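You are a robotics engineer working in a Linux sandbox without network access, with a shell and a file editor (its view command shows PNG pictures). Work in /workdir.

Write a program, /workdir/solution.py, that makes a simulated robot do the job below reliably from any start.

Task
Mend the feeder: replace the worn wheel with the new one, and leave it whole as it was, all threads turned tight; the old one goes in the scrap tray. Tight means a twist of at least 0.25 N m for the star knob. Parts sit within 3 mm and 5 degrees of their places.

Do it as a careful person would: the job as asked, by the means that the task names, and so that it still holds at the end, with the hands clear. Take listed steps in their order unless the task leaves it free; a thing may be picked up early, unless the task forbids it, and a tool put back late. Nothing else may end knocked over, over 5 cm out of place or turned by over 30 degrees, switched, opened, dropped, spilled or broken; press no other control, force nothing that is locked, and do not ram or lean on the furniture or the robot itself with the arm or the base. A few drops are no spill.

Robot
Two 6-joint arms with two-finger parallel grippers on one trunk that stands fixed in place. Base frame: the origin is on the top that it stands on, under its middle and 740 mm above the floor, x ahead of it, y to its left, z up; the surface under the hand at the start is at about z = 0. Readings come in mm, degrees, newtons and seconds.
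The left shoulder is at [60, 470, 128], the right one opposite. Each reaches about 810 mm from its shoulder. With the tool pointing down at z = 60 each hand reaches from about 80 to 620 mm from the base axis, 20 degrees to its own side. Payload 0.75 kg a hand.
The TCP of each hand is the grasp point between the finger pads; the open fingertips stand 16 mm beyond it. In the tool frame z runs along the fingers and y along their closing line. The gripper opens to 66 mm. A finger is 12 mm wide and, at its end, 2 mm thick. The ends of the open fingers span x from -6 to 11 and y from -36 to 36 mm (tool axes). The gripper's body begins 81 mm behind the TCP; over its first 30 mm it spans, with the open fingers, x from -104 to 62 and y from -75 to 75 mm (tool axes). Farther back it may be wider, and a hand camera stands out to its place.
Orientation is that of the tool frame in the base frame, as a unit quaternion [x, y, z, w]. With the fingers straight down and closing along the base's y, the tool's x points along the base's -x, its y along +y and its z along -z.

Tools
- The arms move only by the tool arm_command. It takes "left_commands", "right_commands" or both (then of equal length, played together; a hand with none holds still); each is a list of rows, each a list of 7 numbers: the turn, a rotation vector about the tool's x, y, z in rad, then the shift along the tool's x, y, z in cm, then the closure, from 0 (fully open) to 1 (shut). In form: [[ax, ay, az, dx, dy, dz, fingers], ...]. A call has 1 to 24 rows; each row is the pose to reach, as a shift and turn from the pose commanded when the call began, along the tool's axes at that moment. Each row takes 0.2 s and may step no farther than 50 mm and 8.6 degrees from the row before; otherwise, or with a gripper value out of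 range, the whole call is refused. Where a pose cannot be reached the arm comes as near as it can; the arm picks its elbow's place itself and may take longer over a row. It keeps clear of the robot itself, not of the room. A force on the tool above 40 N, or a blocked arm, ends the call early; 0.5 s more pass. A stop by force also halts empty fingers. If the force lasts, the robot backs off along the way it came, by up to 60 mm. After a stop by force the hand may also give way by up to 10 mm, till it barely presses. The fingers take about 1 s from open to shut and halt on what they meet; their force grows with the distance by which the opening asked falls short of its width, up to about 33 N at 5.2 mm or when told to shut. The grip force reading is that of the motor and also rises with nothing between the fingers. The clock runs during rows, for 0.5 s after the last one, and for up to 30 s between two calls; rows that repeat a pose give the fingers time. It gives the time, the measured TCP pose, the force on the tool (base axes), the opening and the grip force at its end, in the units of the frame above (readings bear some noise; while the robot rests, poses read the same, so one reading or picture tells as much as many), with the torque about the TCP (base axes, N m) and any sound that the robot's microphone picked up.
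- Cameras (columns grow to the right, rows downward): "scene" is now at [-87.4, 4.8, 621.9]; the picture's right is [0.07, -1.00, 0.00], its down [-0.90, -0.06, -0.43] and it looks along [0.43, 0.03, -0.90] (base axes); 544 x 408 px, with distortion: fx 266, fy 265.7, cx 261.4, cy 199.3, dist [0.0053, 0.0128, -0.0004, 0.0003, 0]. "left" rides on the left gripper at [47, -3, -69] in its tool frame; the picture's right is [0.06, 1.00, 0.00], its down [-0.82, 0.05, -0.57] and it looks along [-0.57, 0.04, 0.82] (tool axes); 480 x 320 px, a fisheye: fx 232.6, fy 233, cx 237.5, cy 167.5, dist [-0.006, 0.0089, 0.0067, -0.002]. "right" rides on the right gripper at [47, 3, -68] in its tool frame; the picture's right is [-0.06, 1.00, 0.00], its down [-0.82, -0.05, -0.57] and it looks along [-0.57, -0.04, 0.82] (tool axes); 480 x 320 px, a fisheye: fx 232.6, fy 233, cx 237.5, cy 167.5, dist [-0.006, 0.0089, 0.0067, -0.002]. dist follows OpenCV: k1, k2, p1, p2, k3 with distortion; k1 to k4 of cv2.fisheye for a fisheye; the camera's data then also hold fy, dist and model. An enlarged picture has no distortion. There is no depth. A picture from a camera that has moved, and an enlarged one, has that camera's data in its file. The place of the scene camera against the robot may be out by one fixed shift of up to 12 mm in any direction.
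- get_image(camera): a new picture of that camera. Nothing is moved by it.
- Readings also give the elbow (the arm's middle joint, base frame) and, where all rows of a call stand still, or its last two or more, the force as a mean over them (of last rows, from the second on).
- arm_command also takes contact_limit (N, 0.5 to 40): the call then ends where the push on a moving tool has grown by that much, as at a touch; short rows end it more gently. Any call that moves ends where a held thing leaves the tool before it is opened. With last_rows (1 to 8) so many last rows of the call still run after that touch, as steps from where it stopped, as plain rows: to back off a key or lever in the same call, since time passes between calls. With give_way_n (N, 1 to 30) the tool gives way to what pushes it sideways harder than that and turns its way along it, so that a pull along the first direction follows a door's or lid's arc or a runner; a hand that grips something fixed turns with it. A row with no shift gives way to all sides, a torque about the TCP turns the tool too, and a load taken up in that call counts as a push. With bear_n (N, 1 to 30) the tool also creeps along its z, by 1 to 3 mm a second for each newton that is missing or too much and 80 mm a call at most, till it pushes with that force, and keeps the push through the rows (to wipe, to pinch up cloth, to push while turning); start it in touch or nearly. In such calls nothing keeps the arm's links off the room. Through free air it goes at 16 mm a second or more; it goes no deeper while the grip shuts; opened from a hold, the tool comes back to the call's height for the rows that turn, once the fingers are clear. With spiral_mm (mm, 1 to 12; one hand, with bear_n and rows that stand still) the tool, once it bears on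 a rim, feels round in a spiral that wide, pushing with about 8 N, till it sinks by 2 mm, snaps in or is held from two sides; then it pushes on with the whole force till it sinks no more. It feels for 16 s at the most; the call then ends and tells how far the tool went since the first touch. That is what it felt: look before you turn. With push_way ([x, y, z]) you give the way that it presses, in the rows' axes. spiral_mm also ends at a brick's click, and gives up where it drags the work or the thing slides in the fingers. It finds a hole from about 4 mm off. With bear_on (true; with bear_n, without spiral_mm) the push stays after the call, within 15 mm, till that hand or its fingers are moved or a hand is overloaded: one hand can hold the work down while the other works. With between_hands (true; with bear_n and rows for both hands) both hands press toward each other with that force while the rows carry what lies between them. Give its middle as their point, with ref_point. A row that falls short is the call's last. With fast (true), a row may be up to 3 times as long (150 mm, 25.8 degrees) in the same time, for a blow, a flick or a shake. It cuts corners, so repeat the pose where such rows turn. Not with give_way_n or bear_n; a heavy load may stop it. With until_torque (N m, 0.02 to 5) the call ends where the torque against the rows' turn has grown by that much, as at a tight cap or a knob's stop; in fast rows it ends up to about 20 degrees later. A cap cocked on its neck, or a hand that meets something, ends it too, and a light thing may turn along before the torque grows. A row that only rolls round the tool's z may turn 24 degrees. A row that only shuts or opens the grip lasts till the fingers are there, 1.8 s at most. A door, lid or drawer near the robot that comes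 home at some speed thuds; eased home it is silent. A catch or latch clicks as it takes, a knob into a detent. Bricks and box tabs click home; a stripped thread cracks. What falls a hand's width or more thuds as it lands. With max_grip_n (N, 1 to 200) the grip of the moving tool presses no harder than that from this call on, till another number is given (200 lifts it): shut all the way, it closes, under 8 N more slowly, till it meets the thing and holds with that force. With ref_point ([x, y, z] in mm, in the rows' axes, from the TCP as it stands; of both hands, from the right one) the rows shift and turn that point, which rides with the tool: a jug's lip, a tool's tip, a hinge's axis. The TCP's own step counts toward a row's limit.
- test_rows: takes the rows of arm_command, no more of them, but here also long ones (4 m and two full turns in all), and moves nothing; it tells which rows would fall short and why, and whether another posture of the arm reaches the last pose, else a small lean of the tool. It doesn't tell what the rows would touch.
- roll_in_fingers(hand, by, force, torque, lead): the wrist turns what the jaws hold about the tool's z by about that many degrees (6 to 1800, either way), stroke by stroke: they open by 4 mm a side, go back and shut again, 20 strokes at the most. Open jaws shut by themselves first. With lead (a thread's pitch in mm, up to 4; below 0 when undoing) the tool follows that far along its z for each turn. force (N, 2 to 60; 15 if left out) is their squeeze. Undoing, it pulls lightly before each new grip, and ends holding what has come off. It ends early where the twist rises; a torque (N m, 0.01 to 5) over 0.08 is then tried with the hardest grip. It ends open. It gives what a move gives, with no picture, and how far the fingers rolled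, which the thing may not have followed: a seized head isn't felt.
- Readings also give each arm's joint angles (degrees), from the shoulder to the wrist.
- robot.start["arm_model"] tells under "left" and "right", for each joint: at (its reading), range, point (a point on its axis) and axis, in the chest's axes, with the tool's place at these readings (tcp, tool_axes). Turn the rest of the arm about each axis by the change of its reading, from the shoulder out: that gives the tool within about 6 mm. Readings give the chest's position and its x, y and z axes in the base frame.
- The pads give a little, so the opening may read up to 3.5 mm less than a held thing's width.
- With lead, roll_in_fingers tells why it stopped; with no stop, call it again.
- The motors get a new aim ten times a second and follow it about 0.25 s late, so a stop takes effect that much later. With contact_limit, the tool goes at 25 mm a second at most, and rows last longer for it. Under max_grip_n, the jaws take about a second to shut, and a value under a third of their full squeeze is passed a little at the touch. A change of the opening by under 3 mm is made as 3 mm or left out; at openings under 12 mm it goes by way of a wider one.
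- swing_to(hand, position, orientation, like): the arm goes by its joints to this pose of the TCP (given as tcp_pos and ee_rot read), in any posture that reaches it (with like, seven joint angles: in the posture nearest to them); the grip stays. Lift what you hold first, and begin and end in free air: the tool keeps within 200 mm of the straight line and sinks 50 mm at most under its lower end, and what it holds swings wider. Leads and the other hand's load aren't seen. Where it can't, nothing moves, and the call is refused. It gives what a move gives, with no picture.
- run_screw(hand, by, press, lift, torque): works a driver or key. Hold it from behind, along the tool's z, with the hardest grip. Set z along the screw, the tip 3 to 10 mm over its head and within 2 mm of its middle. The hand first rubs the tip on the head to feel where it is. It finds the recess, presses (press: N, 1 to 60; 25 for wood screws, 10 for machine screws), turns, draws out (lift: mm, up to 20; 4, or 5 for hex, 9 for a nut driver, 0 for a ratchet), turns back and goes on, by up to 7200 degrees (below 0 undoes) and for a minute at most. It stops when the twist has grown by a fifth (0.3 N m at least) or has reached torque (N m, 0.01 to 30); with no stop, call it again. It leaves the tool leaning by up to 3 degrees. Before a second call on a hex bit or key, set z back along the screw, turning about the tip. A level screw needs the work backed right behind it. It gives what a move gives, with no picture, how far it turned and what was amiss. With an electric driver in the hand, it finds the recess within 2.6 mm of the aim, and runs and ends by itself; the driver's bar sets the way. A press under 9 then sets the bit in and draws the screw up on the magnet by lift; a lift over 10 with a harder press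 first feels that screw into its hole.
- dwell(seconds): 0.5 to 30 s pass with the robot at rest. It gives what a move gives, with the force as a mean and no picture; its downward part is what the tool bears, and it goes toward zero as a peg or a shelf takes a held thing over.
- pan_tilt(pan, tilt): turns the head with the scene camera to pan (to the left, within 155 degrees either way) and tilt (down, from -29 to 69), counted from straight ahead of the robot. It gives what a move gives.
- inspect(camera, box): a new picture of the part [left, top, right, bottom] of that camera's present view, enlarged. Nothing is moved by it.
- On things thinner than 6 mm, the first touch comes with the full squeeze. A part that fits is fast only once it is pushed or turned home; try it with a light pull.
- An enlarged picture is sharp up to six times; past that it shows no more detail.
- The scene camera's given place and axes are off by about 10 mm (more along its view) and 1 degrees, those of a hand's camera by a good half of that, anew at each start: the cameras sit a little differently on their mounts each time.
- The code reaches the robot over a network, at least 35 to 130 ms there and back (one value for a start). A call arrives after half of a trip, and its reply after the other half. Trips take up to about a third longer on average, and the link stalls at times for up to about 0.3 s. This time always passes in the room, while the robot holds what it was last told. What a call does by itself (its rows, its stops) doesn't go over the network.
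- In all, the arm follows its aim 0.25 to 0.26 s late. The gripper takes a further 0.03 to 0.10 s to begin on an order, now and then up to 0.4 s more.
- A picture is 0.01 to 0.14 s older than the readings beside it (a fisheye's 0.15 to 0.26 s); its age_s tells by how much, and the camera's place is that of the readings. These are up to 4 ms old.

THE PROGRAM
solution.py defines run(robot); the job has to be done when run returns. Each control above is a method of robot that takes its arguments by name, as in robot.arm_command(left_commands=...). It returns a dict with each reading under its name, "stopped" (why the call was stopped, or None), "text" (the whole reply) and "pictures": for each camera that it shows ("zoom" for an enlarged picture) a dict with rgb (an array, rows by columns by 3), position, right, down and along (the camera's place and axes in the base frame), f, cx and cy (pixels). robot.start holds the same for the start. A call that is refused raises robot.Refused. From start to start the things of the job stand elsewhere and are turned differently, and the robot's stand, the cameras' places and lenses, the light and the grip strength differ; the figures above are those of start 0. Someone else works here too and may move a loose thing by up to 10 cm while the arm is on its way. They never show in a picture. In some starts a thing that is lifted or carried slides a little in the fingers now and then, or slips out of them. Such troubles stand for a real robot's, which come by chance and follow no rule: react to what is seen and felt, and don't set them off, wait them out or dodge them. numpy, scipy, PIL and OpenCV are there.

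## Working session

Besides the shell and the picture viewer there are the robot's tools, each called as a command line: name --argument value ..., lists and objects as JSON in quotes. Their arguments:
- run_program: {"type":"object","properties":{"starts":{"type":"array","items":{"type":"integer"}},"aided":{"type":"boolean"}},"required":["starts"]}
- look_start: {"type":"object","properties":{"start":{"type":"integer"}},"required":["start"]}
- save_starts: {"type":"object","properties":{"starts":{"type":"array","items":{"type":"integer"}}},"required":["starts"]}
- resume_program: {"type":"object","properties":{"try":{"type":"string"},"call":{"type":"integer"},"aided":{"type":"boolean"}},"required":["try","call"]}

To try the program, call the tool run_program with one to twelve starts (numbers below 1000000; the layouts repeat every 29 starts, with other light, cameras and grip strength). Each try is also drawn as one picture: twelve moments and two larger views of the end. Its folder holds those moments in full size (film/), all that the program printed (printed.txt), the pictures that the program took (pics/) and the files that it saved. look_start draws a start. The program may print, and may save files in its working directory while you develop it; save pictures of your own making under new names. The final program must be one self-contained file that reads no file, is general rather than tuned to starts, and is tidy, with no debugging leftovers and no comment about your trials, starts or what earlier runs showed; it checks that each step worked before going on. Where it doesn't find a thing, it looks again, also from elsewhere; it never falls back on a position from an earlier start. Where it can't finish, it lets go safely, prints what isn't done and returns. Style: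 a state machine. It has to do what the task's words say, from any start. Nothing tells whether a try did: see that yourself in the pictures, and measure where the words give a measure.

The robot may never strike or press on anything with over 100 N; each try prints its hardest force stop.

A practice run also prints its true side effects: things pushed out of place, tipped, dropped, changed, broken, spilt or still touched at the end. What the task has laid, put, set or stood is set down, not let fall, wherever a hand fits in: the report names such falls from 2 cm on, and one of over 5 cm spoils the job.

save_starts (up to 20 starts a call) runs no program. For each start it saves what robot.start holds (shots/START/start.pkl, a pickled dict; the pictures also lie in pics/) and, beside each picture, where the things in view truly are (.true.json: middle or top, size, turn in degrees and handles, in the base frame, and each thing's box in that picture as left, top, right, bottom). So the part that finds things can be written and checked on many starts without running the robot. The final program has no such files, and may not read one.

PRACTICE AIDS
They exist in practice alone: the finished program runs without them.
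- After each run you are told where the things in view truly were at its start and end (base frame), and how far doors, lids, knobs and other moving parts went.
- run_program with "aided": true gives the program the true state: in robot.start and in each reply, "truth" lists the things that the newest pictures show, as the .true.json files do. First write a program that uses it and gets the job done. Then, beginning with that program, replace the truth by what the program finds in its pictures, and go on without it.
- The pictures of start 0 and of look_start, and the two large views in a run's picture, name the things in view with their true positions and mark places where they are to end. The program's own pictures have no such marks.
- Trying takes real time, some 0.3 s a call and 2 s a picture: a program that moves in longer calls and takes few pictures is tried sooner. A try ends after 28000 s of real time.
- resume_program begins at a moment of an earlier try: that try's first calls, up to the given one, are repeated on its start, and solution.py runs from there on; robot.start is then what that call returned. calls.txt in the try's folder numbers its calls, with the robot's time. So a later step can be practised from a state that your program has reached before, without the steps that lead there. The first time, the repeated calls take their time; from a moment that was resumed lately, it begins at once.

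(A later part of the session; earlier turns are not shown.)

```bash
cd /workdir; cat src/f_bench.py
```

```text
# ---------------------------------------------------------------- the bench

def looked_up(image, points):
    """The values of a grid, or of a stack of grids 10 mm apart, at points."""
    cells = np.clip(np.round((points[..., :2] - GRID_CORNER) / CELL), 0, np.subtract(GRID_SHAPE, 1)).astype(int)
    levels = (np.clip((points[..., 2] - 4) // 10, 0, len(image) - 1).astype(int),) if image.ndim == 3 else ()
    return image[(*levels, cells[..., 0], cells[..., 1])]


class Room:
    """The free space over the bench, for judging tool poses."""

    def __init__(self, heights):
        self.free = np.array([depth_in(heights <= z) - depth_in(heights > z) for z in range(0, 280, 10)])

    def clearance(self, poses, points):
        return looked_up(self.free, carry(poses, points)).min(-1)

    def crowding(self, tools, skin):
        """A cost for tool poses that bring the fingers or the hand close to something."""
        return excess(-self.clearance(tools, skin), -14, 9) + excess(-self.clearance(tools, HAND), -45, 30)

    def effort(self, arm, part, tools):
        """A cost for working on a part from these tool poses."""
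        return (arm.chain.strain(raised(tools, part.entry + 25)) + excess(180 - tilt_of(tools), 0, 25)
                + self.crowding(tools, Fingers(part.opening).skin()))


class Bench:
    """Where the things stand, and what room they leave."""

    def __init__(self, arms):
        self.poses, self.seated = {}, {KNOB, PLATE, WORN_WHEEL}
        self.bare, self.clutter = np.zeros(GRID_SHAPE, bool), np.zeros(GRID_SHAPE, np.float32)
        self.robot = np.zeros(GRID_SHAPE, np.float32)
        for radius, height, centre in [(25, 300, (0, 0))] + [(60, 200, arm.chain.shoulder[:2]) for arm in arms]:
            paint(self.robot, circle(radius, *centre), height)

    def things(self):
        """The poses of all things whose place is known."""
        seated = {part: self.poses[FEEDER] @ part.seat for part in self.seated} if FEEDER in self.poses else {}
        return {**self.poses, **seated}

    def forget(self, thing):
        self.poses.pop(thing, None)
        self.seated.discard(thing)

    def in_tray(self, T):
        return TRAY in self.poses and np.all(np.abs((inv(self.poses[TRAY]) @ T)[:2, 3]) < (75, 60))

    def floor(self, T):
        return TRAY.floor if self.in_tray(T) else 0.0

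    # -- seeing

    def sight(self, lens, camera, thing, T, doubt, blockers=()):
        """Fit a thing that is expected at pose T, with this covariance, to a new enlarged picture."""
        expected, deviation = inv(camera) @ T, np.sqrt(doubt.diagonal())
        search = np.clip(2.5 * deviation[:2].max(), 4.0, 32.0)
        step = np.degrees(5 / thing.radius)
        count = int(min(thing.period / 2, 2 * np.degrees(deviation[5])) / step + 0.4)
        depths = (0, -15, 15) if deviation[2] > 0.04 * norm(expected[:3, 3]) else (0,)
        others = {other: P for other, P in self.things().items() if other is not thing and apart(P, T) < 220}

        def hiding(seen):
            rides = {other: seen @ other.seat for other in self.seated if thing is FEEDER}
            return [*blockers] + [planes for other, P in others.items()
                                  for planes in placed(other.hull, rides.get(other, inv(camera) @ P), 1.5)]

        shot = lens.shoot(carry(expected, thing.bounds), search)
        guesses = variants(expected, step * np.arange(-count, count + 1), depths)
        seen = best_fit(thing, shot, guesses, turned(doubt, camera), hiding(expected), search).T
        fits = [Fit(thing, shot, seen @ twin, seen @ twin, spread(20, 5), hiding(seen), 1.5 if twin is SAME else 3.0)
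                for twin in thing.twins]
        return max(fits, key=lambda fit: fit.share)

    def find(self, view, thing):
        """Look for a thing where it last stood and at the patches of its colour. Returns whether it was found."""
        last = self.poses.get(thing)
        others = [P for other, P in self.things().items() if other is not thing and isinstance(other, Part)]
        cover = depth_in(~view.bare())
        places = [(T, 4 if thing.period == 180 else 180) for T in view.patches(thing)
                  if looked_up(cover, T[:3, 3]) < thing.radius + 50]
        for T, swing in ([] if last is None else [(last, 5)]) + places:
            T = levelled(T, self.floor(T) if isinstance(thing, Part) else 0.0)
            fit = self.sight(view.lens, view.camera, thing, T, spread((10, 10, 8), (1, 1, swing)), view.blockers)
            seen = view.camera @ fit.T
            eye, ray = view.camera[:3, 3], seen[:3, 3] - view.camera[:3, 3]
            found = flat(*(eye + ray * (T[2, 3] - eye[2]) / ray[2]), yaw_of(seen))
            taken = isinstance(thing, Part) and any(apart(found, P) < 25 for P in others)
            if fit.good and tilt_of(seen) < 12 and not taken:
                self.poses[thing] = self.feeder_way(view, found, last) if thing is FEEDER else found
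                return True
        return False

    def feeder_way(self, view, T, last):
        """The feeder's pose with its ends told apart: as before, or else by the knob."""
        if last is None:
            doubt = spread((3, 3, 4), (1, 1, 40))
            shares = [self.sight(view.lens, view.camera, KNOB, T @ flat(yaw=turn) @ KNOB.seat, doubt).share
                      for turn in (0, 180)]
            return T @ flat(yaw=180 * np.argmax(shares))
        T = T @ flat(yaw=180 * (abs(wrap(yaw_of(T) - yaw_of(last))) > 90))
        return last if apart(T, last) < 4 and abs(wrap(yaw_of(T) - yaw_of(last))) < 2 else T

    def map_clutter(self, view):
        """Take all that is neither table nor a known thing to rise steeply from its edge."""
        self.bare, known = view.bare(), np.zeros(GRID_SHAPE, np.uint8)
        for thing, T in self.things().items():
            paint(known, view.silhouette(thing, T), 1)
        unknown = (~self.bare & ~cv2.dilate(known, disc(28)).astype(bool)).astype(np.uint8)
        self.clutter = 2.5 * depth_in(cv2.morphologyEx(unknown, cv2.MORPH_OPEN, disc(10)))

    # -- planning

    def heights(self, without=None):
        """How high the known things stand."""
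        heights = np.zeros(GRID_SHAPE, np.float32)
        blocks = [corners for thing, T in self.things().items() if thing is not without
                  for corners in (carry(T, corners_of(block)) for block in thing.blocks)]
        for corners in sorted(blocks, key=lambda corners: corners[:, 2].max()):
            paint(heights, corners, float(np.floor(corners[:, 2].max())))
        return heights

    def room(self, without=None):
        return Room(np.max([self.heights(without), self.clutter, self.robot], 0))

    def route(self, arm, goal):
        """Tool poses that lead to a goal: over the known things, and round the tall ones."""
        start, skin, room = arm.tool, arm.skin(), self.room()
        under = cv2.dilate(self.heights(), disc(28)) + (18 if arm.calibrated else 30)
        routes = []
        for bow in np.array([0, 1, -1, 2, -2]) * min(50.0, apart(start, goal) / 5):
            poses = arm.chain.arc(start, goal, bow)
            points = carry(poses, skin)
            need = (looked_up(under, points) - points[..., 2]).max(1)
            poses[:, 2, 3] += np.maximum(need - apart(poses[:, None], poses), 0).max(1)
            cost = room.crowding(poses, skin) + arm.chain.strain(poses)
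            routes.append((cost.max() + cost.mean() + abs(bow) / 300, poses))
        poses = min(routes, key=lambda route: route[0])[1]
        return bridged([start, poses[0]], 15.0) + list(poses[1:]) + bridged([poses[-1], goal], 10.0)

    def spots(self, radius):
        """Places on the bare table that leave this much room."""
        places = GRID[::4, ::4][depth_in(self.bare & (self.heights() == 0))[::4, ::4] > radius]
        return places[(places[:, 0] > 60) & (places[:, 0] < 450) & (np.abs(places[:, 1]) < 420)]

    def spot_for(self, arm, taker=None):
        """Where the arm had best set its load down: in reach of the taker, or else out of the way."""
        part, room = arm.load, self.room()
        places = self.spots(part.foot[:, 1].max() + 8)
        if not len(places):
            raise Trouble("no free place on the table")
        poses = np.array([flat(*place) for place in places])[:, None] @ [flat(yaw=yaw) for yaw in range(0, 360, 20)]
        rim = np.minimum(looked_up(depth_in(self.bare), carry(poses, part.foot)).min(-1), room.clearance(poses, part.foot))
        cost = (room.effort(arm, part, poses @ inv(arm.held)) + excess(-rim, -60, 50) + excess(-rim, -15, 5)
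                + apart(poses, arm.tool) / 800)
        if taker:
            cost += room.effort(taker, part, poses[:, :1] @ part.grasps).min(1)[:, None]
        else:
            cost += excess(-np.abs(poses[..., 1, 3]), -150, 200)
        return poses[cheapest(cost)]
```

```bash
cd /workdir; sed -n 1,330p src/g_job.py
```

```text
# ---------------------------------------------------------------- handling the parts

class Hands:
    """The two arms at work on the bench. One works at a time, while the other is parked."""

    def __init__(self, robot):
        self.arms = [Arm(robot, "right"), Arm(robot, "left")]
        self.bench = Bench(self.arms)

    @property
    def feeder(self):
        return self.bench.poses[FEEDER]

    def travel(self, arm, goal):
        """Take the load, or else the tool, to a pose."""
        if not arm.aim_known:
            arm.move(raised(arm.tool @ arm.held, max(0.0, 135 - arm.tool[2, 3])))
            arm.regain_aim()
        arm.follow(self.bench.route(arm, goal @ inv(arm.held)))

    def park(self, arm):
        if not arm.parked:
            self.travel(arm, arm.rest)
            arm.parked = True

    def ready(self, arm):
        """Clear the way for an arm, and see that its camera's place is known."""
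        for other in self.arms:
            if other is not arm:
                self.park(other)
        if not arm.calibrated:
            self.calibrate(arm)

    # -- looking

    def calibrate(self, arm):
        """Find the camera's place on the hand from the look of the open fingers against the bare table."""
        places = self.bench.spots(20)
        backs = np.array([[downward(*place, 100, yaw) for yaw in range(0, 360, 45)] for place in places])
        tools = backs @ flat(70)
        cost = (arm.chain.strain(tools) + self.bench.room().crowding(tools, arm.skin())
                + excess(-looked_up(depth_in(self.bench.bare), backs[..., :3, 3]), -120, 80))
        arm.grip(FULL_OPENING)
        for _ in range(4):
            best = cheapest(cost)
            self.travel(arm, tools[best])
            fingers, nominal, doubt = Fingers(arm.opening), inv(arm.mount), spread(6, 0.6)
            shot = arm.lens.shoot(carry(nominal, [[0, -48, 0], [0, 48, 0], [9, 0, 16], [-15, 0, -10]]), 12)
            seen = best_fit(fingers, shot, variants(nominal, depths=(0, -8, 8)), doubt, [], 14).T
            seen = pose(seen[:3, 3], nominal[:3, :3])
            fit = Fit(fingers, shot, seen, seen, doubt, [], 1.5)
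            if fit.good:
                arm.mount, arm.calibrated = inv(fit.T), True
                return
            cost += apart(backs, backs[best]) < 60
        raise Trouble(f"the {arm.side} camera does not show its fingers clearly")

    def sight(self, arm, thing, T, slacks):
        """Fit a thing near pose T by the hand's camera, searching more widely each time. Returns None if in vain."""
        for slack in slacks:
            doubt = slack if thing is arm.load else slack + arm.doubt_at(T)
            fit = self.bench.sight(arm.lens, arm.camera, thing, T, doubt, arm.blockers(thing))
            if fit.good:
                return fit
        return None

    def see_feeder(self, arm):
        """Correct the arm by the look of the feeder."""
        fit = self.sight(arm, FEEDER, self.feeder, [spread(1, 0.5), spread(10, 3)])
        if fit is None:
            raise Trouble("the feeder is not where it was")
        arm.correct(fit, self.feeder)

    def see_seated(self, arm, part, height=0.0):
        """The pose, in the feeder's frame, of a part that is expected so high above its seat; None if not seen."""
        swing = 40 if part is KNOB else 2
        fit = self.sight(arm, part, self.feeder @ raised(part.seat, height),
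                         [spread(1, (1, 1, swing)), spread((4, 4, 10), (3, 3, swing))])
        return fit and inv(self.feeder) @ arm.camera @ fit.T

    def see_loose(self, arm, thing, slack):
        """Place a thing that stands on the bench by the hand's camera, and correct the arm's height and lean by it."""
        T = self.bench.poses[thing]
        fit = self.sight(arm, thing, T, [spread((mm, mm, 1), (1, 1, turn)) for mm, turn in (slack, (14, 30))])
        if fit is None:
            self.bench.forget(thing)
            raise Trouble(f"the {thing.name} is not where it was")
        arm.correct(fit, levelled(arm.camera @ fit.T, T[2, 3]), [2, 3, 4])
        self.bench.poses[thing] = levelled(arm.camera @ fit.T, T[2, 3])

    def see_load(self, arm):
        """Measure how the load sits in the fingers."""
        if not arm.holds(arm.load):
            raise Trouble(f"the {arm.load.name} has left the fingers")
        fit = self.sight(arm, arm.load, arm.tool @ arm.held, [spread(2, (3, 3, 6)), spread(6, (10, 10, 30))])
        if fit is None:
            raise Trouble(f"the {arm.load.name} has shifted in the fingers")
        arm.held = arm.mount @ fit.T

    # -- taking

    def efforts(self, arm, part, poses):
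        """The cost of each of the part's grasps, at the best of these poses."""
        return self.bench.room(part).effort(arm, part, np.array(poses)[:, None] @ part.grasps).min(0)

    def fetch(self, part, onward):
        """Take a part up with the arm that suits what comes next, which onward gives as a cost for each arm.

        Where no grasp suits both ends, the part is first passed on by way of the table.
        """
        onward = np.array([cost + np.zeros(len(part.grasps)) for cost in onward])
        for relays in range(3):
            here = np.array([self.efforts(arm, part, [self.bench.things()[part]]) for arm in self.arms])
            if relays == 2 or (here + onward).min() < here.min() + onward.min() + 1.5:
                break
            giver, taker = self.arms[cheapest(here)[0]], self.arms[cheapest(onward)[0]]
            self.pick(giver, part, 0.0)
            self.set_down(giver, self.bench.spot_for(giver, taker))
        index = cheapest(here + onward)[0]
        self.pick(self.arms[index], part, onward[index])
        return self.arms[index]

    def pick(self, arm, part, onward):
        """Look at a part from above, then from close by, grip it and lift it clear."""
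        self.ready(arm)
        arm.grip(part.opening)
        turning = 0.0
        for height, slack in ((70, (8, 8)), (34, (2, 3))):
            T = self.bench.things()[part]
            choice = part.grasps[np.argmin(self.efforts(arm, part, [T]) + onward + turning)]
            self.travel(arm, raised(T @ choice, height))
            if part in self.bench.seated:
                self.see_feeder(arm)
            else:
                self.see_loose(arm, part, slack)
            turning = excess(np.abs(wrap(yaw_of(self.bench.things()[part] @ part.grasps) - yaw_of(arm.tool))), 0, 60)
        goal = self.bench.things()[part] @ choice
        if norm(gap(arm.chain.within_reach(goal), goal)) > 10:
            raise Trouble(f"the {part.name} is out of reach")
        arm.move(raised(goal, 26))
        arm.settle(raised(goal, 26), FAIR * (1, 1, 3, 1, 1, 0.5))
        if arm.slide(goal, push=8, mm=6.0) > 2.5:
            raise Trouble(f"the fingers met something beside the {part.name}")
        arm.settle(goal, FAIR, tries=4)
        arm.grip(0)
        if not arm.holds(part):
            raise Trouble(f"the fingers missed the {part.name}")
        if not self.lift(arm, part.entry + 8 if part in self.bench.seated else 12):
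            raise Trouble(f"the {part.name} does not come up")
        self.take_over(arm, part, inv(choice))

    def lift(self, arm, height):
        """Draw the hand straight up, stirring where its part sticks. Returns whether it came up."""
        goal = raised(arm.tool @ arm.held, height)
        for stir in (0.5, 1.0, 1.5):
            if arm.slide(goal, push=16, mm=4.0) < 6:
                return True
            arm.wiggle(stir)
        arm.relax()
        return False

    def take_over(self, arm, part, held):
        self.bench.forget(part)
        arm.load, arm.held = part, held
        self.see_load(arm)

    # -- putting

    def let_go(self, arm, opening):
        arm.relax()
        arm.load, arm.held = None, SAME
        arm.grip(opening)

    def set_down(self, arm, target):
        """Stand the load on the table or in the tray, by feel."""
        part = arm.load
        self.travel(arm, raised(target, 22))
        self.see_load(arm)
        arm.move(raised(target, 18))
        arm.slide(raised(target, -15), push=5)
        T = arm.tool @ arm.held
        if abs(T[2, 3] - target[2, 3]) > 10:
            arm.move(raised(T, 20))
            raise Trouble(f"the {part.name} found no ground where it was to stand")
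        self.let_go(arm, min(part.opening, part.width + 11))
        self.bench.poses[part] = levelled(T, target[2, 3])
        arm.move(raised(arm.tool, 45))
        self.see_loose(arm, part, (4, 5))

    def put_on(self, arm, goal, entry, leeway):
        """Line the load up by sight and lower it over the pins, to within the leeway of a pose on the feeder."""
        part, hover = arm.load, raised(goal, entry + 4)
        above = raised(goal, entry + 16)
        self.travel(arm, flat(*(above @ inv(arm.held))[:2, 0] * -30) @ above)
        self.see_feeder(arm)
        for _ in range(4):
            self.see_load(arm)
            arm.move(raised(hover, 4))
            self.see_feeder(arm)
            self.see_load(arm)
            arm.settle(hover, FINE)
            for stir in (0.6, 1.0, 1.5, 0.0):
                if arm.slide(raised(goal, -5), push=9) - 5 < leeway:
                    return
                if stir:
                    arm.wiggle(stir)
            arm.relax()
            if not self.lift(arm, arm.miss(raised(hover, 6))[2]):
                break
        raise Trouble(f"the {part.name} does not go home")

    def fit(self, part):
        """Bring a wheel or the plate to its seat and see that it lies there."""
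        seats = np.array([self.feeder @ part.seat @ flat(yaw=yaw) for yaw in range(0, 360, part.period)])
        arm = self.fetch(part, [self.efforts(arm, part, seats) for arm in self.arms])
        seat = seats[np.argmin(self.bench.room().effort(arm, part, seats @ inv(arm.held)))]
        self.put_on(arm, seat, part.entry, 2.0)
        self.let_go(arm, part.opening)
        self.bench.seated.add(part)
        arm.move(raised(arm.tool, 45))
        self.check_seat(arm, part)

    def check_seat(self, arm, part):
        self.see_feeder(arm)
        seen = self.see_seated(arm, part)
        if seen is None or norm(gap(seen, part.seat)[:3]) > 2.5 or tilt_of(seen) > 4:
            raise Trouble(f"the {part.name} does not lie in its seat")

    # -- the knob

    def knob_strokes(self, arm):
        """The cost, the lowest yaw and the angle of the strokes with which an arm best turns the knob."""
        axis = (self.feeder @ KNOB.seat @ KNOB.grasps[0])[:3, 3]
        yaws = np.arange(0, 360, 12)
        cost = self.bench.room(KNOB).effort(arm, KNOB, np.array([downward(*axis, yaw) for yaw in yaws]))
        options = []
        for angle in (144, 72):
            worst = np.max([np.roll(cost, -k) for k in range(-2, angle // 12 + 1)], 0)
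            options.append((worst.min() + 100 / angle, yaws[np.argmin(worst)], angle))
        return min(options)

    def over_knob(self, yaw, height):
        """The tool's pose for gripping the knob when that stands so high above its seat."""
        return downward(*(self.feeder @ raised(KNOB.seat, height) @ KNOB.grasps[0])[:3, 3], yaw)

    def reach_knob(self, arm, yaw):
        """Bring the open fingers round the knob. Returns its height above its seat."""
        self.ready(arm)
        arm.grip(KNOB.opening)
        for height in (70, 36):
            self.travel(arm, self.over_knob(yaw, height))
            self.see_feeder(arm)
        height = self.knob_height(arm, THREAD_LENGTH / 2)
        goal = self.over_knob(yaw, height)
        arm.settle(raised(goal, 24), FAIR * (1, 1, 3, 1, 1, 1))
        if arm.slide(goal, push=8, mm=6.0) > 2.5:
            raise Trouble("the fingers met something beside the star knob")
        self.see_feeder(arm)
        return height

    def knob_height(self, arm, expected):
        seen = self.see_seated(arm, KNOB, expected)
        if seen is None or apart(seen, KNOB.seat) > 4:
            raise Trouble("the star knob is not on its stud")
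        return seen[2, 3] - KNOB.seat[2, 3]

    def grip_knob(self, arm, yaw, height):
        """Turn the open fingers to a yaw, centre them on the knob and shut them. Returns the knob's height."""
        arm.grip(KNOB.opening)
        turn = arm.chain.roll_of(arm.tool) - arm.chain.roll_of(self.over_knob(yaw, height))
        if abs(turn) > 3:
            arm.roll(turn)
        height = self.knob_height(arm, height)
        if norm(arm.miss(self.over_knob(yaw, height)) / FAIR) > 1.3:
            arm.settle(self.over_knob(yaw, height), FAIR, tries=4)
        arm.grip(0)
        if not arm.holds(KNOB):
            raise Trouble("the fingers missed the star knob")
        return height

    def pull_tight(self, arm, running):
        """Turn the gripped knob on by small steps till the twist is reached. Returns the twist."""
        twists = []
        while len(twists) < 22 and max(twists, default=0) < TIGHTENING:
            arm.play([arm.aim @ flat(yaw=1.5)] * 3)
            twists.append(arm.torque[2] - running)
        arm.roll(4)
        return max(twists)


# ---------------------------------------------------------------- the job

TIGHT, TIGHTENING = 0.25, 0.45
TRIES_A_STATE = 5


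class State(Enum):
    CLEAR_VIEW = "clear the view"
    SURVEY = "survey the bench"
    SEARCH = "search with the hand cameras"
    UNDO_KNOB = "take the star knob off"
    LIFT_PLATE = "take the bridge plate off"
    SCRAP_WHEEL = "put the worn wheel in the scrap tray"
    FIT_WHEEL = "fit the new wheel"
    FIT_PLATE = "put the bridge plate back"
    START_KNOB = "put the star knob back"
    TIGHTEN_KNOB = "tighten the star knob"
    RECOVER = "free the hands"
    DONE = "done"
    GIVE_UP = "give up"


# The things whose place a step has to know, besides the feeder's.
NEEDS = {State.UNDO_KNOB: [TRAY, NEW_WHEEL], State.SCRAP_WHEEL: [TRAY, WORN_WHEEL], State.FIT_WHEEL: [NEW_WHEEL],
         State.FIT_PLATE: [PLATE], State.START_KNOB: [KNOB]}


class Job:
    """The state machine. Each state is a method of its name that returns the next state."""

    def __init__(self, robot):
        self.robot, self.scene = robot, Lens(robot, "scene")
        self.hands = Hands(robot)
        self.arms, self.bench = self.hands.arms, self.hands.bench
        self.tight = False

    def run(self):
        state, failures = State.CLEAR_VIEW, Counter()
```

```bash
cd /workdir; sed -n '331,$p' src/g_job.py; cat dev/hooks.py; cat dev/lib.py; cat dev/show.py
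```

```text
        while state not in (State.DONE, State.GIVE_UP):
            try:
                state = getattr(self, state.name.lower())()
            except (Trouble, self.robot.Refused) as trouble:
                print(f"Could not {state.value}: {trouble}.")
                failures[state] += 1
                state = State.RECOVER if failures[state] < TRIES_A_STATE else State.GIVE_UP
        if state is State.DONE:
            print("The feeder is mended.")
        else:
            self.give_up()

    def steps_left(self):
        """What remains to be done, in order, by where the parts are."""
        seated, worn = self.bench.seated, self.bench.poses.get(WORN_WHEEL)
        mended = NEW_WHEEL in seated
        due = {State.UNDO_KNOB: KNOB in seated and not mended,
               State.LIFT_PLATE: PLATE in seated and not mended,
               State.SCRAP_WHEEL: worn is None or not self.bench.in_tray(worn),
               State.FIT_WHEEL: not mended,
               State.FIT_PLATE: not (mended and PLATE in seated),
               State.START_KNOB: not (mended and KNOB in seated),
               State.TIGHTEN_KNOB: not self.tight}
        return [step for step in due if due[step]]

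    def missing(self):
        """The things that the next step needs and whose place is not known."""
        needs = [FEEDER] + NEEDS.get((self.steps_left() + [None])[0], [])
        return [thing for thing in needs if thing not in self.bench.things()]

    # -- finding the things

    def clear_view(self):
        self.robot.pan_tilt(pan=0, tilt=62)
        for arm in self.arms:
            arm.move(flat(-40, 0, max(0.0, 290 - arm.tool[2, 3])) @ arm.tool, 25.0)
            self.hands.park(arm)
        return State.SURVEY

    def survey(self):
        for arm in self.arms:
            self.hands.park(arm)
        view = View(self.scene)
        for thing in (FEEDER, TRAY, NEW_WHEEL, WORN_WHEEL, PLATE, KNOB):
            if thing not in self.bench.seated:
                self.bench.find(view, thing)
        self.bench.map_clutter(view)
        return State.SEARCH if self.missing() else (self.steps_left() + [State.DONE])[0]

    def search(self):
        """Pass the hands over the bench, looking from both sides."""
        for arm in self.arms:
            self.hands.ready(arm)
            side = np.sign(arm.chain.shoulder[1])
            for x, y, yaw in ((170, 300, 180), (300, 300, 90), (280, 110, 45), (170, 90, 135), (280, 90, 0), (280, 200, -45)):
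                self.hands.travel(arm, downward(x, side * y, 190, side * yaw))
                view = View(arm.lens, arm.camera, arm.blockers(None))
                if all([self.bench.find(view, thing) for thing in self.missing()]):
                    return self.steps_left()[0]
        raise Trouble("cannot find the " + " and the ".join(thing.name for thing in self.missing()))

    # -- taking the feeder apart

    def undo_knob(self):
        hands = self.hands
        arm = min(self.arms, key=hands.knob_strokes)
        _, yaw, angle = hands.knob_strokes(arm)
        height = hands.reach_knob(arm, yaw)
        pull = 5
        for _ in range(int(2 * THREAD_LENGTH / THREAD_PITCH * 360 / angle)):
            height = hands.grip_knob(arm, yaw, height)
            arm.roll(angle)
            height += THREAD_PITCH * angle / 360
            if height > THREAD_LENGTH - 1.5:
                clear = raised(arm.tool, KNOB.entry - height + 10)
                if arm.slide(clear, pull) < 5:
                    hands.take_over(arm, KNOB, inv(KNOB.grasps[0]))
                    hands.set_down(arm, self.bench.spot_for(arm))
                    return State.SURVEY
                arm.relax()
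                pull = min(pull + 1, 15)
        raise Trouble("it does not come off its thread")

    def lift_plate(self):
        arm = self.hands.fetch(PLATE, [0, 0])
        self.hands.set_down(arm, self.bench.spot_for(arm))
        return State.SURVEY

    def scrap_wheel(self):
        hands, bench = self.hands, self.bench
        inside = np.array([flat(x, y, TRAY.floor, yaw) for x in (-20, 0, 20) for y in (-10, 0, 10)
                           for yaw in range(0, 360, 15)])
        arm = hands.fetch(WORN_WHEEL, [hands.efforts(arm, WORN_WHEEL, bench.poses[TRAY] @ inside) for arm in self.arms])
        cost = bench.room().effort(arm, WORN_WHEEL, bench.poses[TRAY] @ inside @ inv(arm.held))
        place = inside[np.argmin(cost + apart(inside, SAME) / 100)]
        hands.travel(arm, raised(bench.poses[TRAY] @ place, 100))
        hands.see_loose(arm, TRAY, (8, 3))
        hands.set_down(arm, bench.poses[TRAY] @ place)
        return State.SURVEY

    # -- putting it together

    def fit_wheel(self):
        self.hands.fit(NEW_WHEEL)
        return State.SURVEY

    def fit_plate(self):
        self.hands.fit(PLATE)
        return State.SURVEY

    def start_knob(self):
        hands = self.hands
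        arm = hands.fetch(KNOB, [hands.knob_strokes(arm)[0] for arm in self.arms])
        _, yaw, angle = hands.knob_strokes(arm)
        start = hands.over_knob(yaw + angle, THREAD_LENGTH) @ arm.held
        start = flat(*(hands.feeder @ raised(KNOB.seat, THREAD_LENGTH))[:3, 3], yaw_of(start))
        hands.put_on(arm, start, KNOB.entry - THREAD_LENGTH, 2.5)
        self.bench.seated.add(KNOB)
        arm.load, arm.held = None, SAME
        arm.roll(-angle, 8, until_torque=0.3)
        hands.let_go(arm, KNOB.opening)
        arm.move(raised(arm.tool, 30))
        return State.TIGHTEN_KNOB

    def tighten_knob(self):
        hands = self.hands
        arm = min(self.arms, key=hands.knob_strokes)
        _, yaw, angle = hands.knob_strokes(arm)
        height = hands.reach_knob(arm, yaw + angle)
        running = []
        for _ in range(int(2 * THREAD_LENGTH / THREAD_PITCH * 360 / angle)):
            height = hands.grip_knob(arm, yaw + angle, height)
            if not arm.roll(-angle, 8, until_torque=0.3):
                running.append(arm.torque[2])
            elif height < 2.0:
                twist = hands.pull_tight(arm, np.median(running[-7:] or [0.2]))
                arm.grip(KNOB.opening)
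                arm.move(raised(arm.tool, 30))
                hands.travel(arm, hands.over_knob(yaw + angle / 2, 40))
                hands.check_seat(arm, KNOB)
                if twist < TIGHT + 0.08:
                    raise Trouble(f"its twist is only {twist:.2f} N m")
                print(f"The star knob is tight, with {twist:.2f} N m.")
                self.tight = True
                return State.SURVEY
        raise Trouble("it does not run down its thread")

    # -- after trouble

    def recover(self):
        """Set down what is still held, and draw the fingers off what they were at."""
        for arm in self.arms:
            if arm.load and arm.holds(arm.load):
                self.hands.set_down(arm, self.bench.spot_for(arm))
            elif not arm.parked:
                self.hands.let_go(arm, min(arm.opening + 12, FULL_OPENING))
                arm.move(raised(arm.tool, 30))
        return State.SURVEY

    def give_up(self):
        """Lower any load till it rests, let go, move away and tell what is left."""
        for arm in self.arms:
            try:
                if arm.load and arm.holds(arm.load):
                    arm.slide(levelled(arm.tool @ arm.held, -15), push=5)
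                if not arm.parked:
                    self.hands.let_go(arm, min(arm.opening + 12, FULL_OPENING))
                    self.hands.park(arm)
            except (Trouble, self.robot.Refused) as trouble:
                print(f"Could not free the {arm.side} hand: {trouble}.")
        print("Not done: " + "; ".join(step.value for step in self.steps_left()) + ".")


def run(robot):
    Job(robot).run()


# ======== development hooks
import pickle, time, traceback
np.set_printoptions(precision=2, suppress=True, linewidth=240)
FITS, LOG = [], []
CALLS = [0]
def deg6(v): return np.r_[v[:3], np.degrees(v[3:])]
def p4(T): return None if T is None else np.r_[T[:3, 3], yaw_of(T)]
_si = Shot.__init__
def _init(self, p): _si(self, p); self.raw = p['rgb']
Shot.__init__ = _init
def keep(tag, f, **more):
    s = f.shot
    FITS.append(dict(tag=tag, model=getattr(f.model, 'name', 'fingers'), half=getattr(f.model, 'half', 0), T=f.T, cov=f.cov, share=f.share, count=f.count, good=f.good, blockers=f.blockers,
                     jpg=cv2.imencode('.png', s.raw)[1], f=s.f, centre=s.centre, **more))
_sight = Bench.sight
def sight(self, lens, camera, thing, T, doubt, blockers=()):
    t = time.process_time(); f = _sight(self, lens, camera, thing, T, doubt, blockers)
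    keep(lens.name, f, expected=inv(camera) @ T, doubt=doubt, camera=camera)
    print(f'    [{CALLS[0]}] #{len(FITS)-1} {lens.name} sees {thing.name} {f.share:.2f}/{f.count}{"" if f.good else " BAD"} off', deg6(gap(T, camera @ f.T)), 'sd', deg6(np.sqrt(np.diag(turned(f.cov, inv(camera))))), f'exp {np.sqrt(doubt[0,0]):.1f} {time.process_time()-t:.1f}s')
    return f
Bench.sight = sight
_bf = best_fit
def best_fit(model, *a):
    f = _bf(model, *a)
    if isinstance(model, Fingers): keep('fingers', f); print(f'    #{len(FITS)-1} fingers {f.share:.2f}/{f.count}', inv(f.T)[:3, 3])
    return f
def traced(cls, name, show):
    old = getattr(cls, name)
    def new(self, *a, **k):
        r = old(self, *a, **k); print(f'   [{CALLS[0]}] {name}', *show(self, r, *a, **k)); return r
    setattr(cls, name, new)
traced(Arm, 'slide', lambda s, r, goal, push, mm=3: (s.side, f'left {r:.1f} push {push}', s.miss(goal), 'F', s.force, 'drag', np.array(s.drags[1][-3:]), np.array(s.drags[-1][-3:])))
traced(Arm, 'settle', lambda s, r, goal, tol, tries=8: (s.side, s.miss(goal), 'F', s.force))
traced(Arm, 'wiggle', lambda s, r, d: (d, p4(s.tool), 'F', s.force))
traced(Arm, 'roll', lambda s, r, d, *a, **k: (f'{d:.0f}', r, 'gap', s.opening, 'F', s.force, 'T', s.torque))
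traced(Arm, 'regain_aim', lambda s, r: (s.side, np.degrees(s.lag), np.degrees(s.sag)))
traced(Hands, 'travel', lambda s, r, arm, goal: (arm.side, p4(goal @ inv(arm.held)), 'miss', arm.miss(goal), f'J7 {arm.chain.roll_of(arm.tool):.0f} stretch {norm(arm.chain.wrist(arm.read)):.0f} gap {arm.opening}'))
traced(Hands, 'see_load', lambda s, r, arm: (deg6(gap(SAME, downward(0, 0, 0, 0) @ arm.held @ flat(yaw=-yaw_of(downward(0, 0, 0, 0) @ arm.held)))), f'{yaw_of(downward(0,0,0,0) @ arm.held):.1f}', 'gap', arm.opening))
traced(Hands, 'knob_height', lambda s, r, *a: (f'{r:.2f}',))
traced(Hands, 'pull_tight', lambda s, r, arm, running: (f'{r:.2f} running {running:.2f}',))
traced(Bench, 'spot_for', lambda s, r, arm, taker=None: (arm.load.name, p4(r), taker and taker.side))
traced(Bench, 'find', lambda s, r, view, thing: (thing.name, r, p4(s.poses.get(thing))))
for _n in [s.name.lower() for s in State if s is not State.DONE]:
    def _wrap(name, old):
        def new(self):
            print(f'== [{CALLS[0]}] {name}  t={time.time()-T0:.0f}s'); STATES.append((CALLS[0], name, snapshot(self))); return old(self)
        return new
    setattr(Job, _n, _wrap(_n, getattr(Job, _n)))
STATES = []
THINGS = {t.name: t for t in (FEEDER, TRAY, KNOB, PLATE, NEW_WHEEL, WORN_WHEEL)}
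def snapshot(job):
    import copy
    arms = [{k: copy.deepcopy(v) for k, v in a.__dict__.items() if k not in ('robot', 'chain', 'lens', 'load')} | {'load': a.load and a.load.name} for a in job.arms]
    b = job.bench
    return dict(arms=arms, poses={t.name: T.copy() for t, T in b.poses.items()}, seated=[t.name for t in b.seated], bare=np.packbits(b.bare), clutter=b.clutter.astype(np.float16), job={k: v for k, v in job.__dict__.items() if isinstance(v, (bool, int, float))})
class Counted:
    def __init__(s, robot): s._r = robot
    def __getattr__(s, k):
        v = getattr(s._r, k)
        if k in ('start', 'Refused'): return v
        def call(**kw):
            CALLS[0] += 1; r = v(**kw)
            if r.get('stopped'): print(f'   [{CALLS[0]}] STOPPED', r['stopped'])
            snd = [l for l in r.get('text', '').split('\n') if 'sound' in l or 'hear' in l]
            if snd: print(f'   [{CALLS[0]}] SOUND', snd)
            return r
        return call
_pl = Arm.play
def _play(self, aims, **o):
    try: return _pl(self, aims, **o)
    finally: LOG.append((CALLS[0], self.side, self.q.copy(), self.lag, np.r_[self.force, self.torque], self.sag.copy(), self.band.copy(), self.tool @ self.held, self.opening, self.aim_known))
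Arm.play = _play
def run(robot):
    global T0; T0 = time.time()
    job = Job(Counted(robot))
    try: job.run()
    except Exception: traceback.print_exc(); print(traceback.format_exc())
    finally:
        for a in job.arms: print(a.side, 'sag', np.degrees(a.sag), 'band', np.degrees(a.band))
        print('calls', CALLS[0], f'real {time.time()-T0:.0f}s cpu {time.process_time():.0f}s')
        pickle.dump(FITS, open('fits.pkl', 'wb')); pickle.dump(LOG, open('log.pkl', 'wb')); pickle.dump(STATES, open('states.pkl', 'wb'))
import glob,pickle,json,os,sys,time
_src=''.join(open(f).read() for f in sorted(glob.glob('/workdir/src/[a-z]_*.py')))
open('/tmp/all.py','w').write(_src); exec(compile(_src,'/tmp/all.py','exec'))
np.set_printoptions(precision=2, suppress=True, linewidth=220)
THINGS = {t.name: t for t in (FEEDER, TRAY, KNOB, PLATE, NEW_WHEEL, WORN_WHEEL)}
def deg6(v): return np.r_[v[:3],np.degrees(v[3:])]
def loadpic(path):
    p=json.load(open(path[:-4]+'.json')); p['rgb']=cv2.imread(path)[...,::-1].copy(); return p
def rundir(r): return r if os.path.isdir(r) else glob.glob(f'/workdir/runs/{int(r.split(":")[0]):03d}_start{r.split(":")[1]}')[0]
def fits_of(r): return pickle.load(open(rundir(r)+'/fits.pkl','rb'))
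def model_of(d): return THINGS.get(d['model']) or Fingers(d['half']*2)
def shot_of(d):
    raw=cv2.imdecode(d['jpg'],1); s=Shot(dict(rgb=raw,f=d['f'],cx=d['centre'][0],cy=d['centre'][1])); s.raw=raw; return s
def draw(model,shot,T,blockers,scale=1.0,text='',gain=1.0):
    im=cv2.resize((shot.raw[...,::-1]*gain).clip(0,255).astype(np.uint8),None,fx=scale,fy=scale,interpolation=cv2.INTER_CUBIC)
    P,px,n,kinds,w=visible_outline(model,T,shot,blockers)
    if len(P):
        off,cl=seek_edges(shot,px,n,kinds,max(2.0,0.5*shot.f/np.median(P[:,2])))
        for p,o,c in zip(px,off,cl):
            cv2.circle(im,tuple(np.round(((p+0.5)*scale-0.5)*16).astype(int)),18,(0,255,0) if abs(o)<1.4 and c>0.25 else (255,0,255) if c>0.25 else (255,255,0),-1,cv2.LINE_AA,4)
    cv2.putText(im,text,(4,16),0,0.5,(0,0,0),3); cv2.putText(im,text,(4,16),0,0.5,(0,255,255),1)
    return im
def sheet(ims,cols,out='/tmp/a.png'):
    h=max(i.shape[0] for i in ims); w=max(i.shape[1] for i in ims); P=[]
    for i in ims:
        c=np.zeros((h,w,3),np.uint8); c[:i.shape[0],:i.shape[1]]=i; P.append(c)
    while len(P)%cols: P.append(np.zeros((h,w,3),np.uint8))
    cv2.imwrite(out,np.vstack([np.hstack(P[j:j+cols]) for j in range(0,len(P),cols)]))
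def truth_of(n):
    T={}
    for f in glob.glob(f'/workdir/shots/{n}/pics/*.true.json'):
        d=json.load(open(f)); d=d if isinstance(d,list) else d.get('things',d)
        T.update({t['name']:t for t in d if 'centre' in t})
    return T
exec(open('/workdir/dev/lib.py').read())
# usage: show.py cols scale run:start idx idx ... run:start idx ...
cols,scale=int(sys.argv[1]),float(sys.argv[2]); ims=[]
for a in sys.argv[3:]:
    if ':' in a: F=fits_of(a); r=a; continue
    d=F[int(a)]; ims.append(draw(model_of(d),shot_of(d),d['T'],d['blockers'],scale,f"{r} #{a} {d['model']} {d['share']:.2f}/{d['count']}"))
sheet(ims,cols)
```

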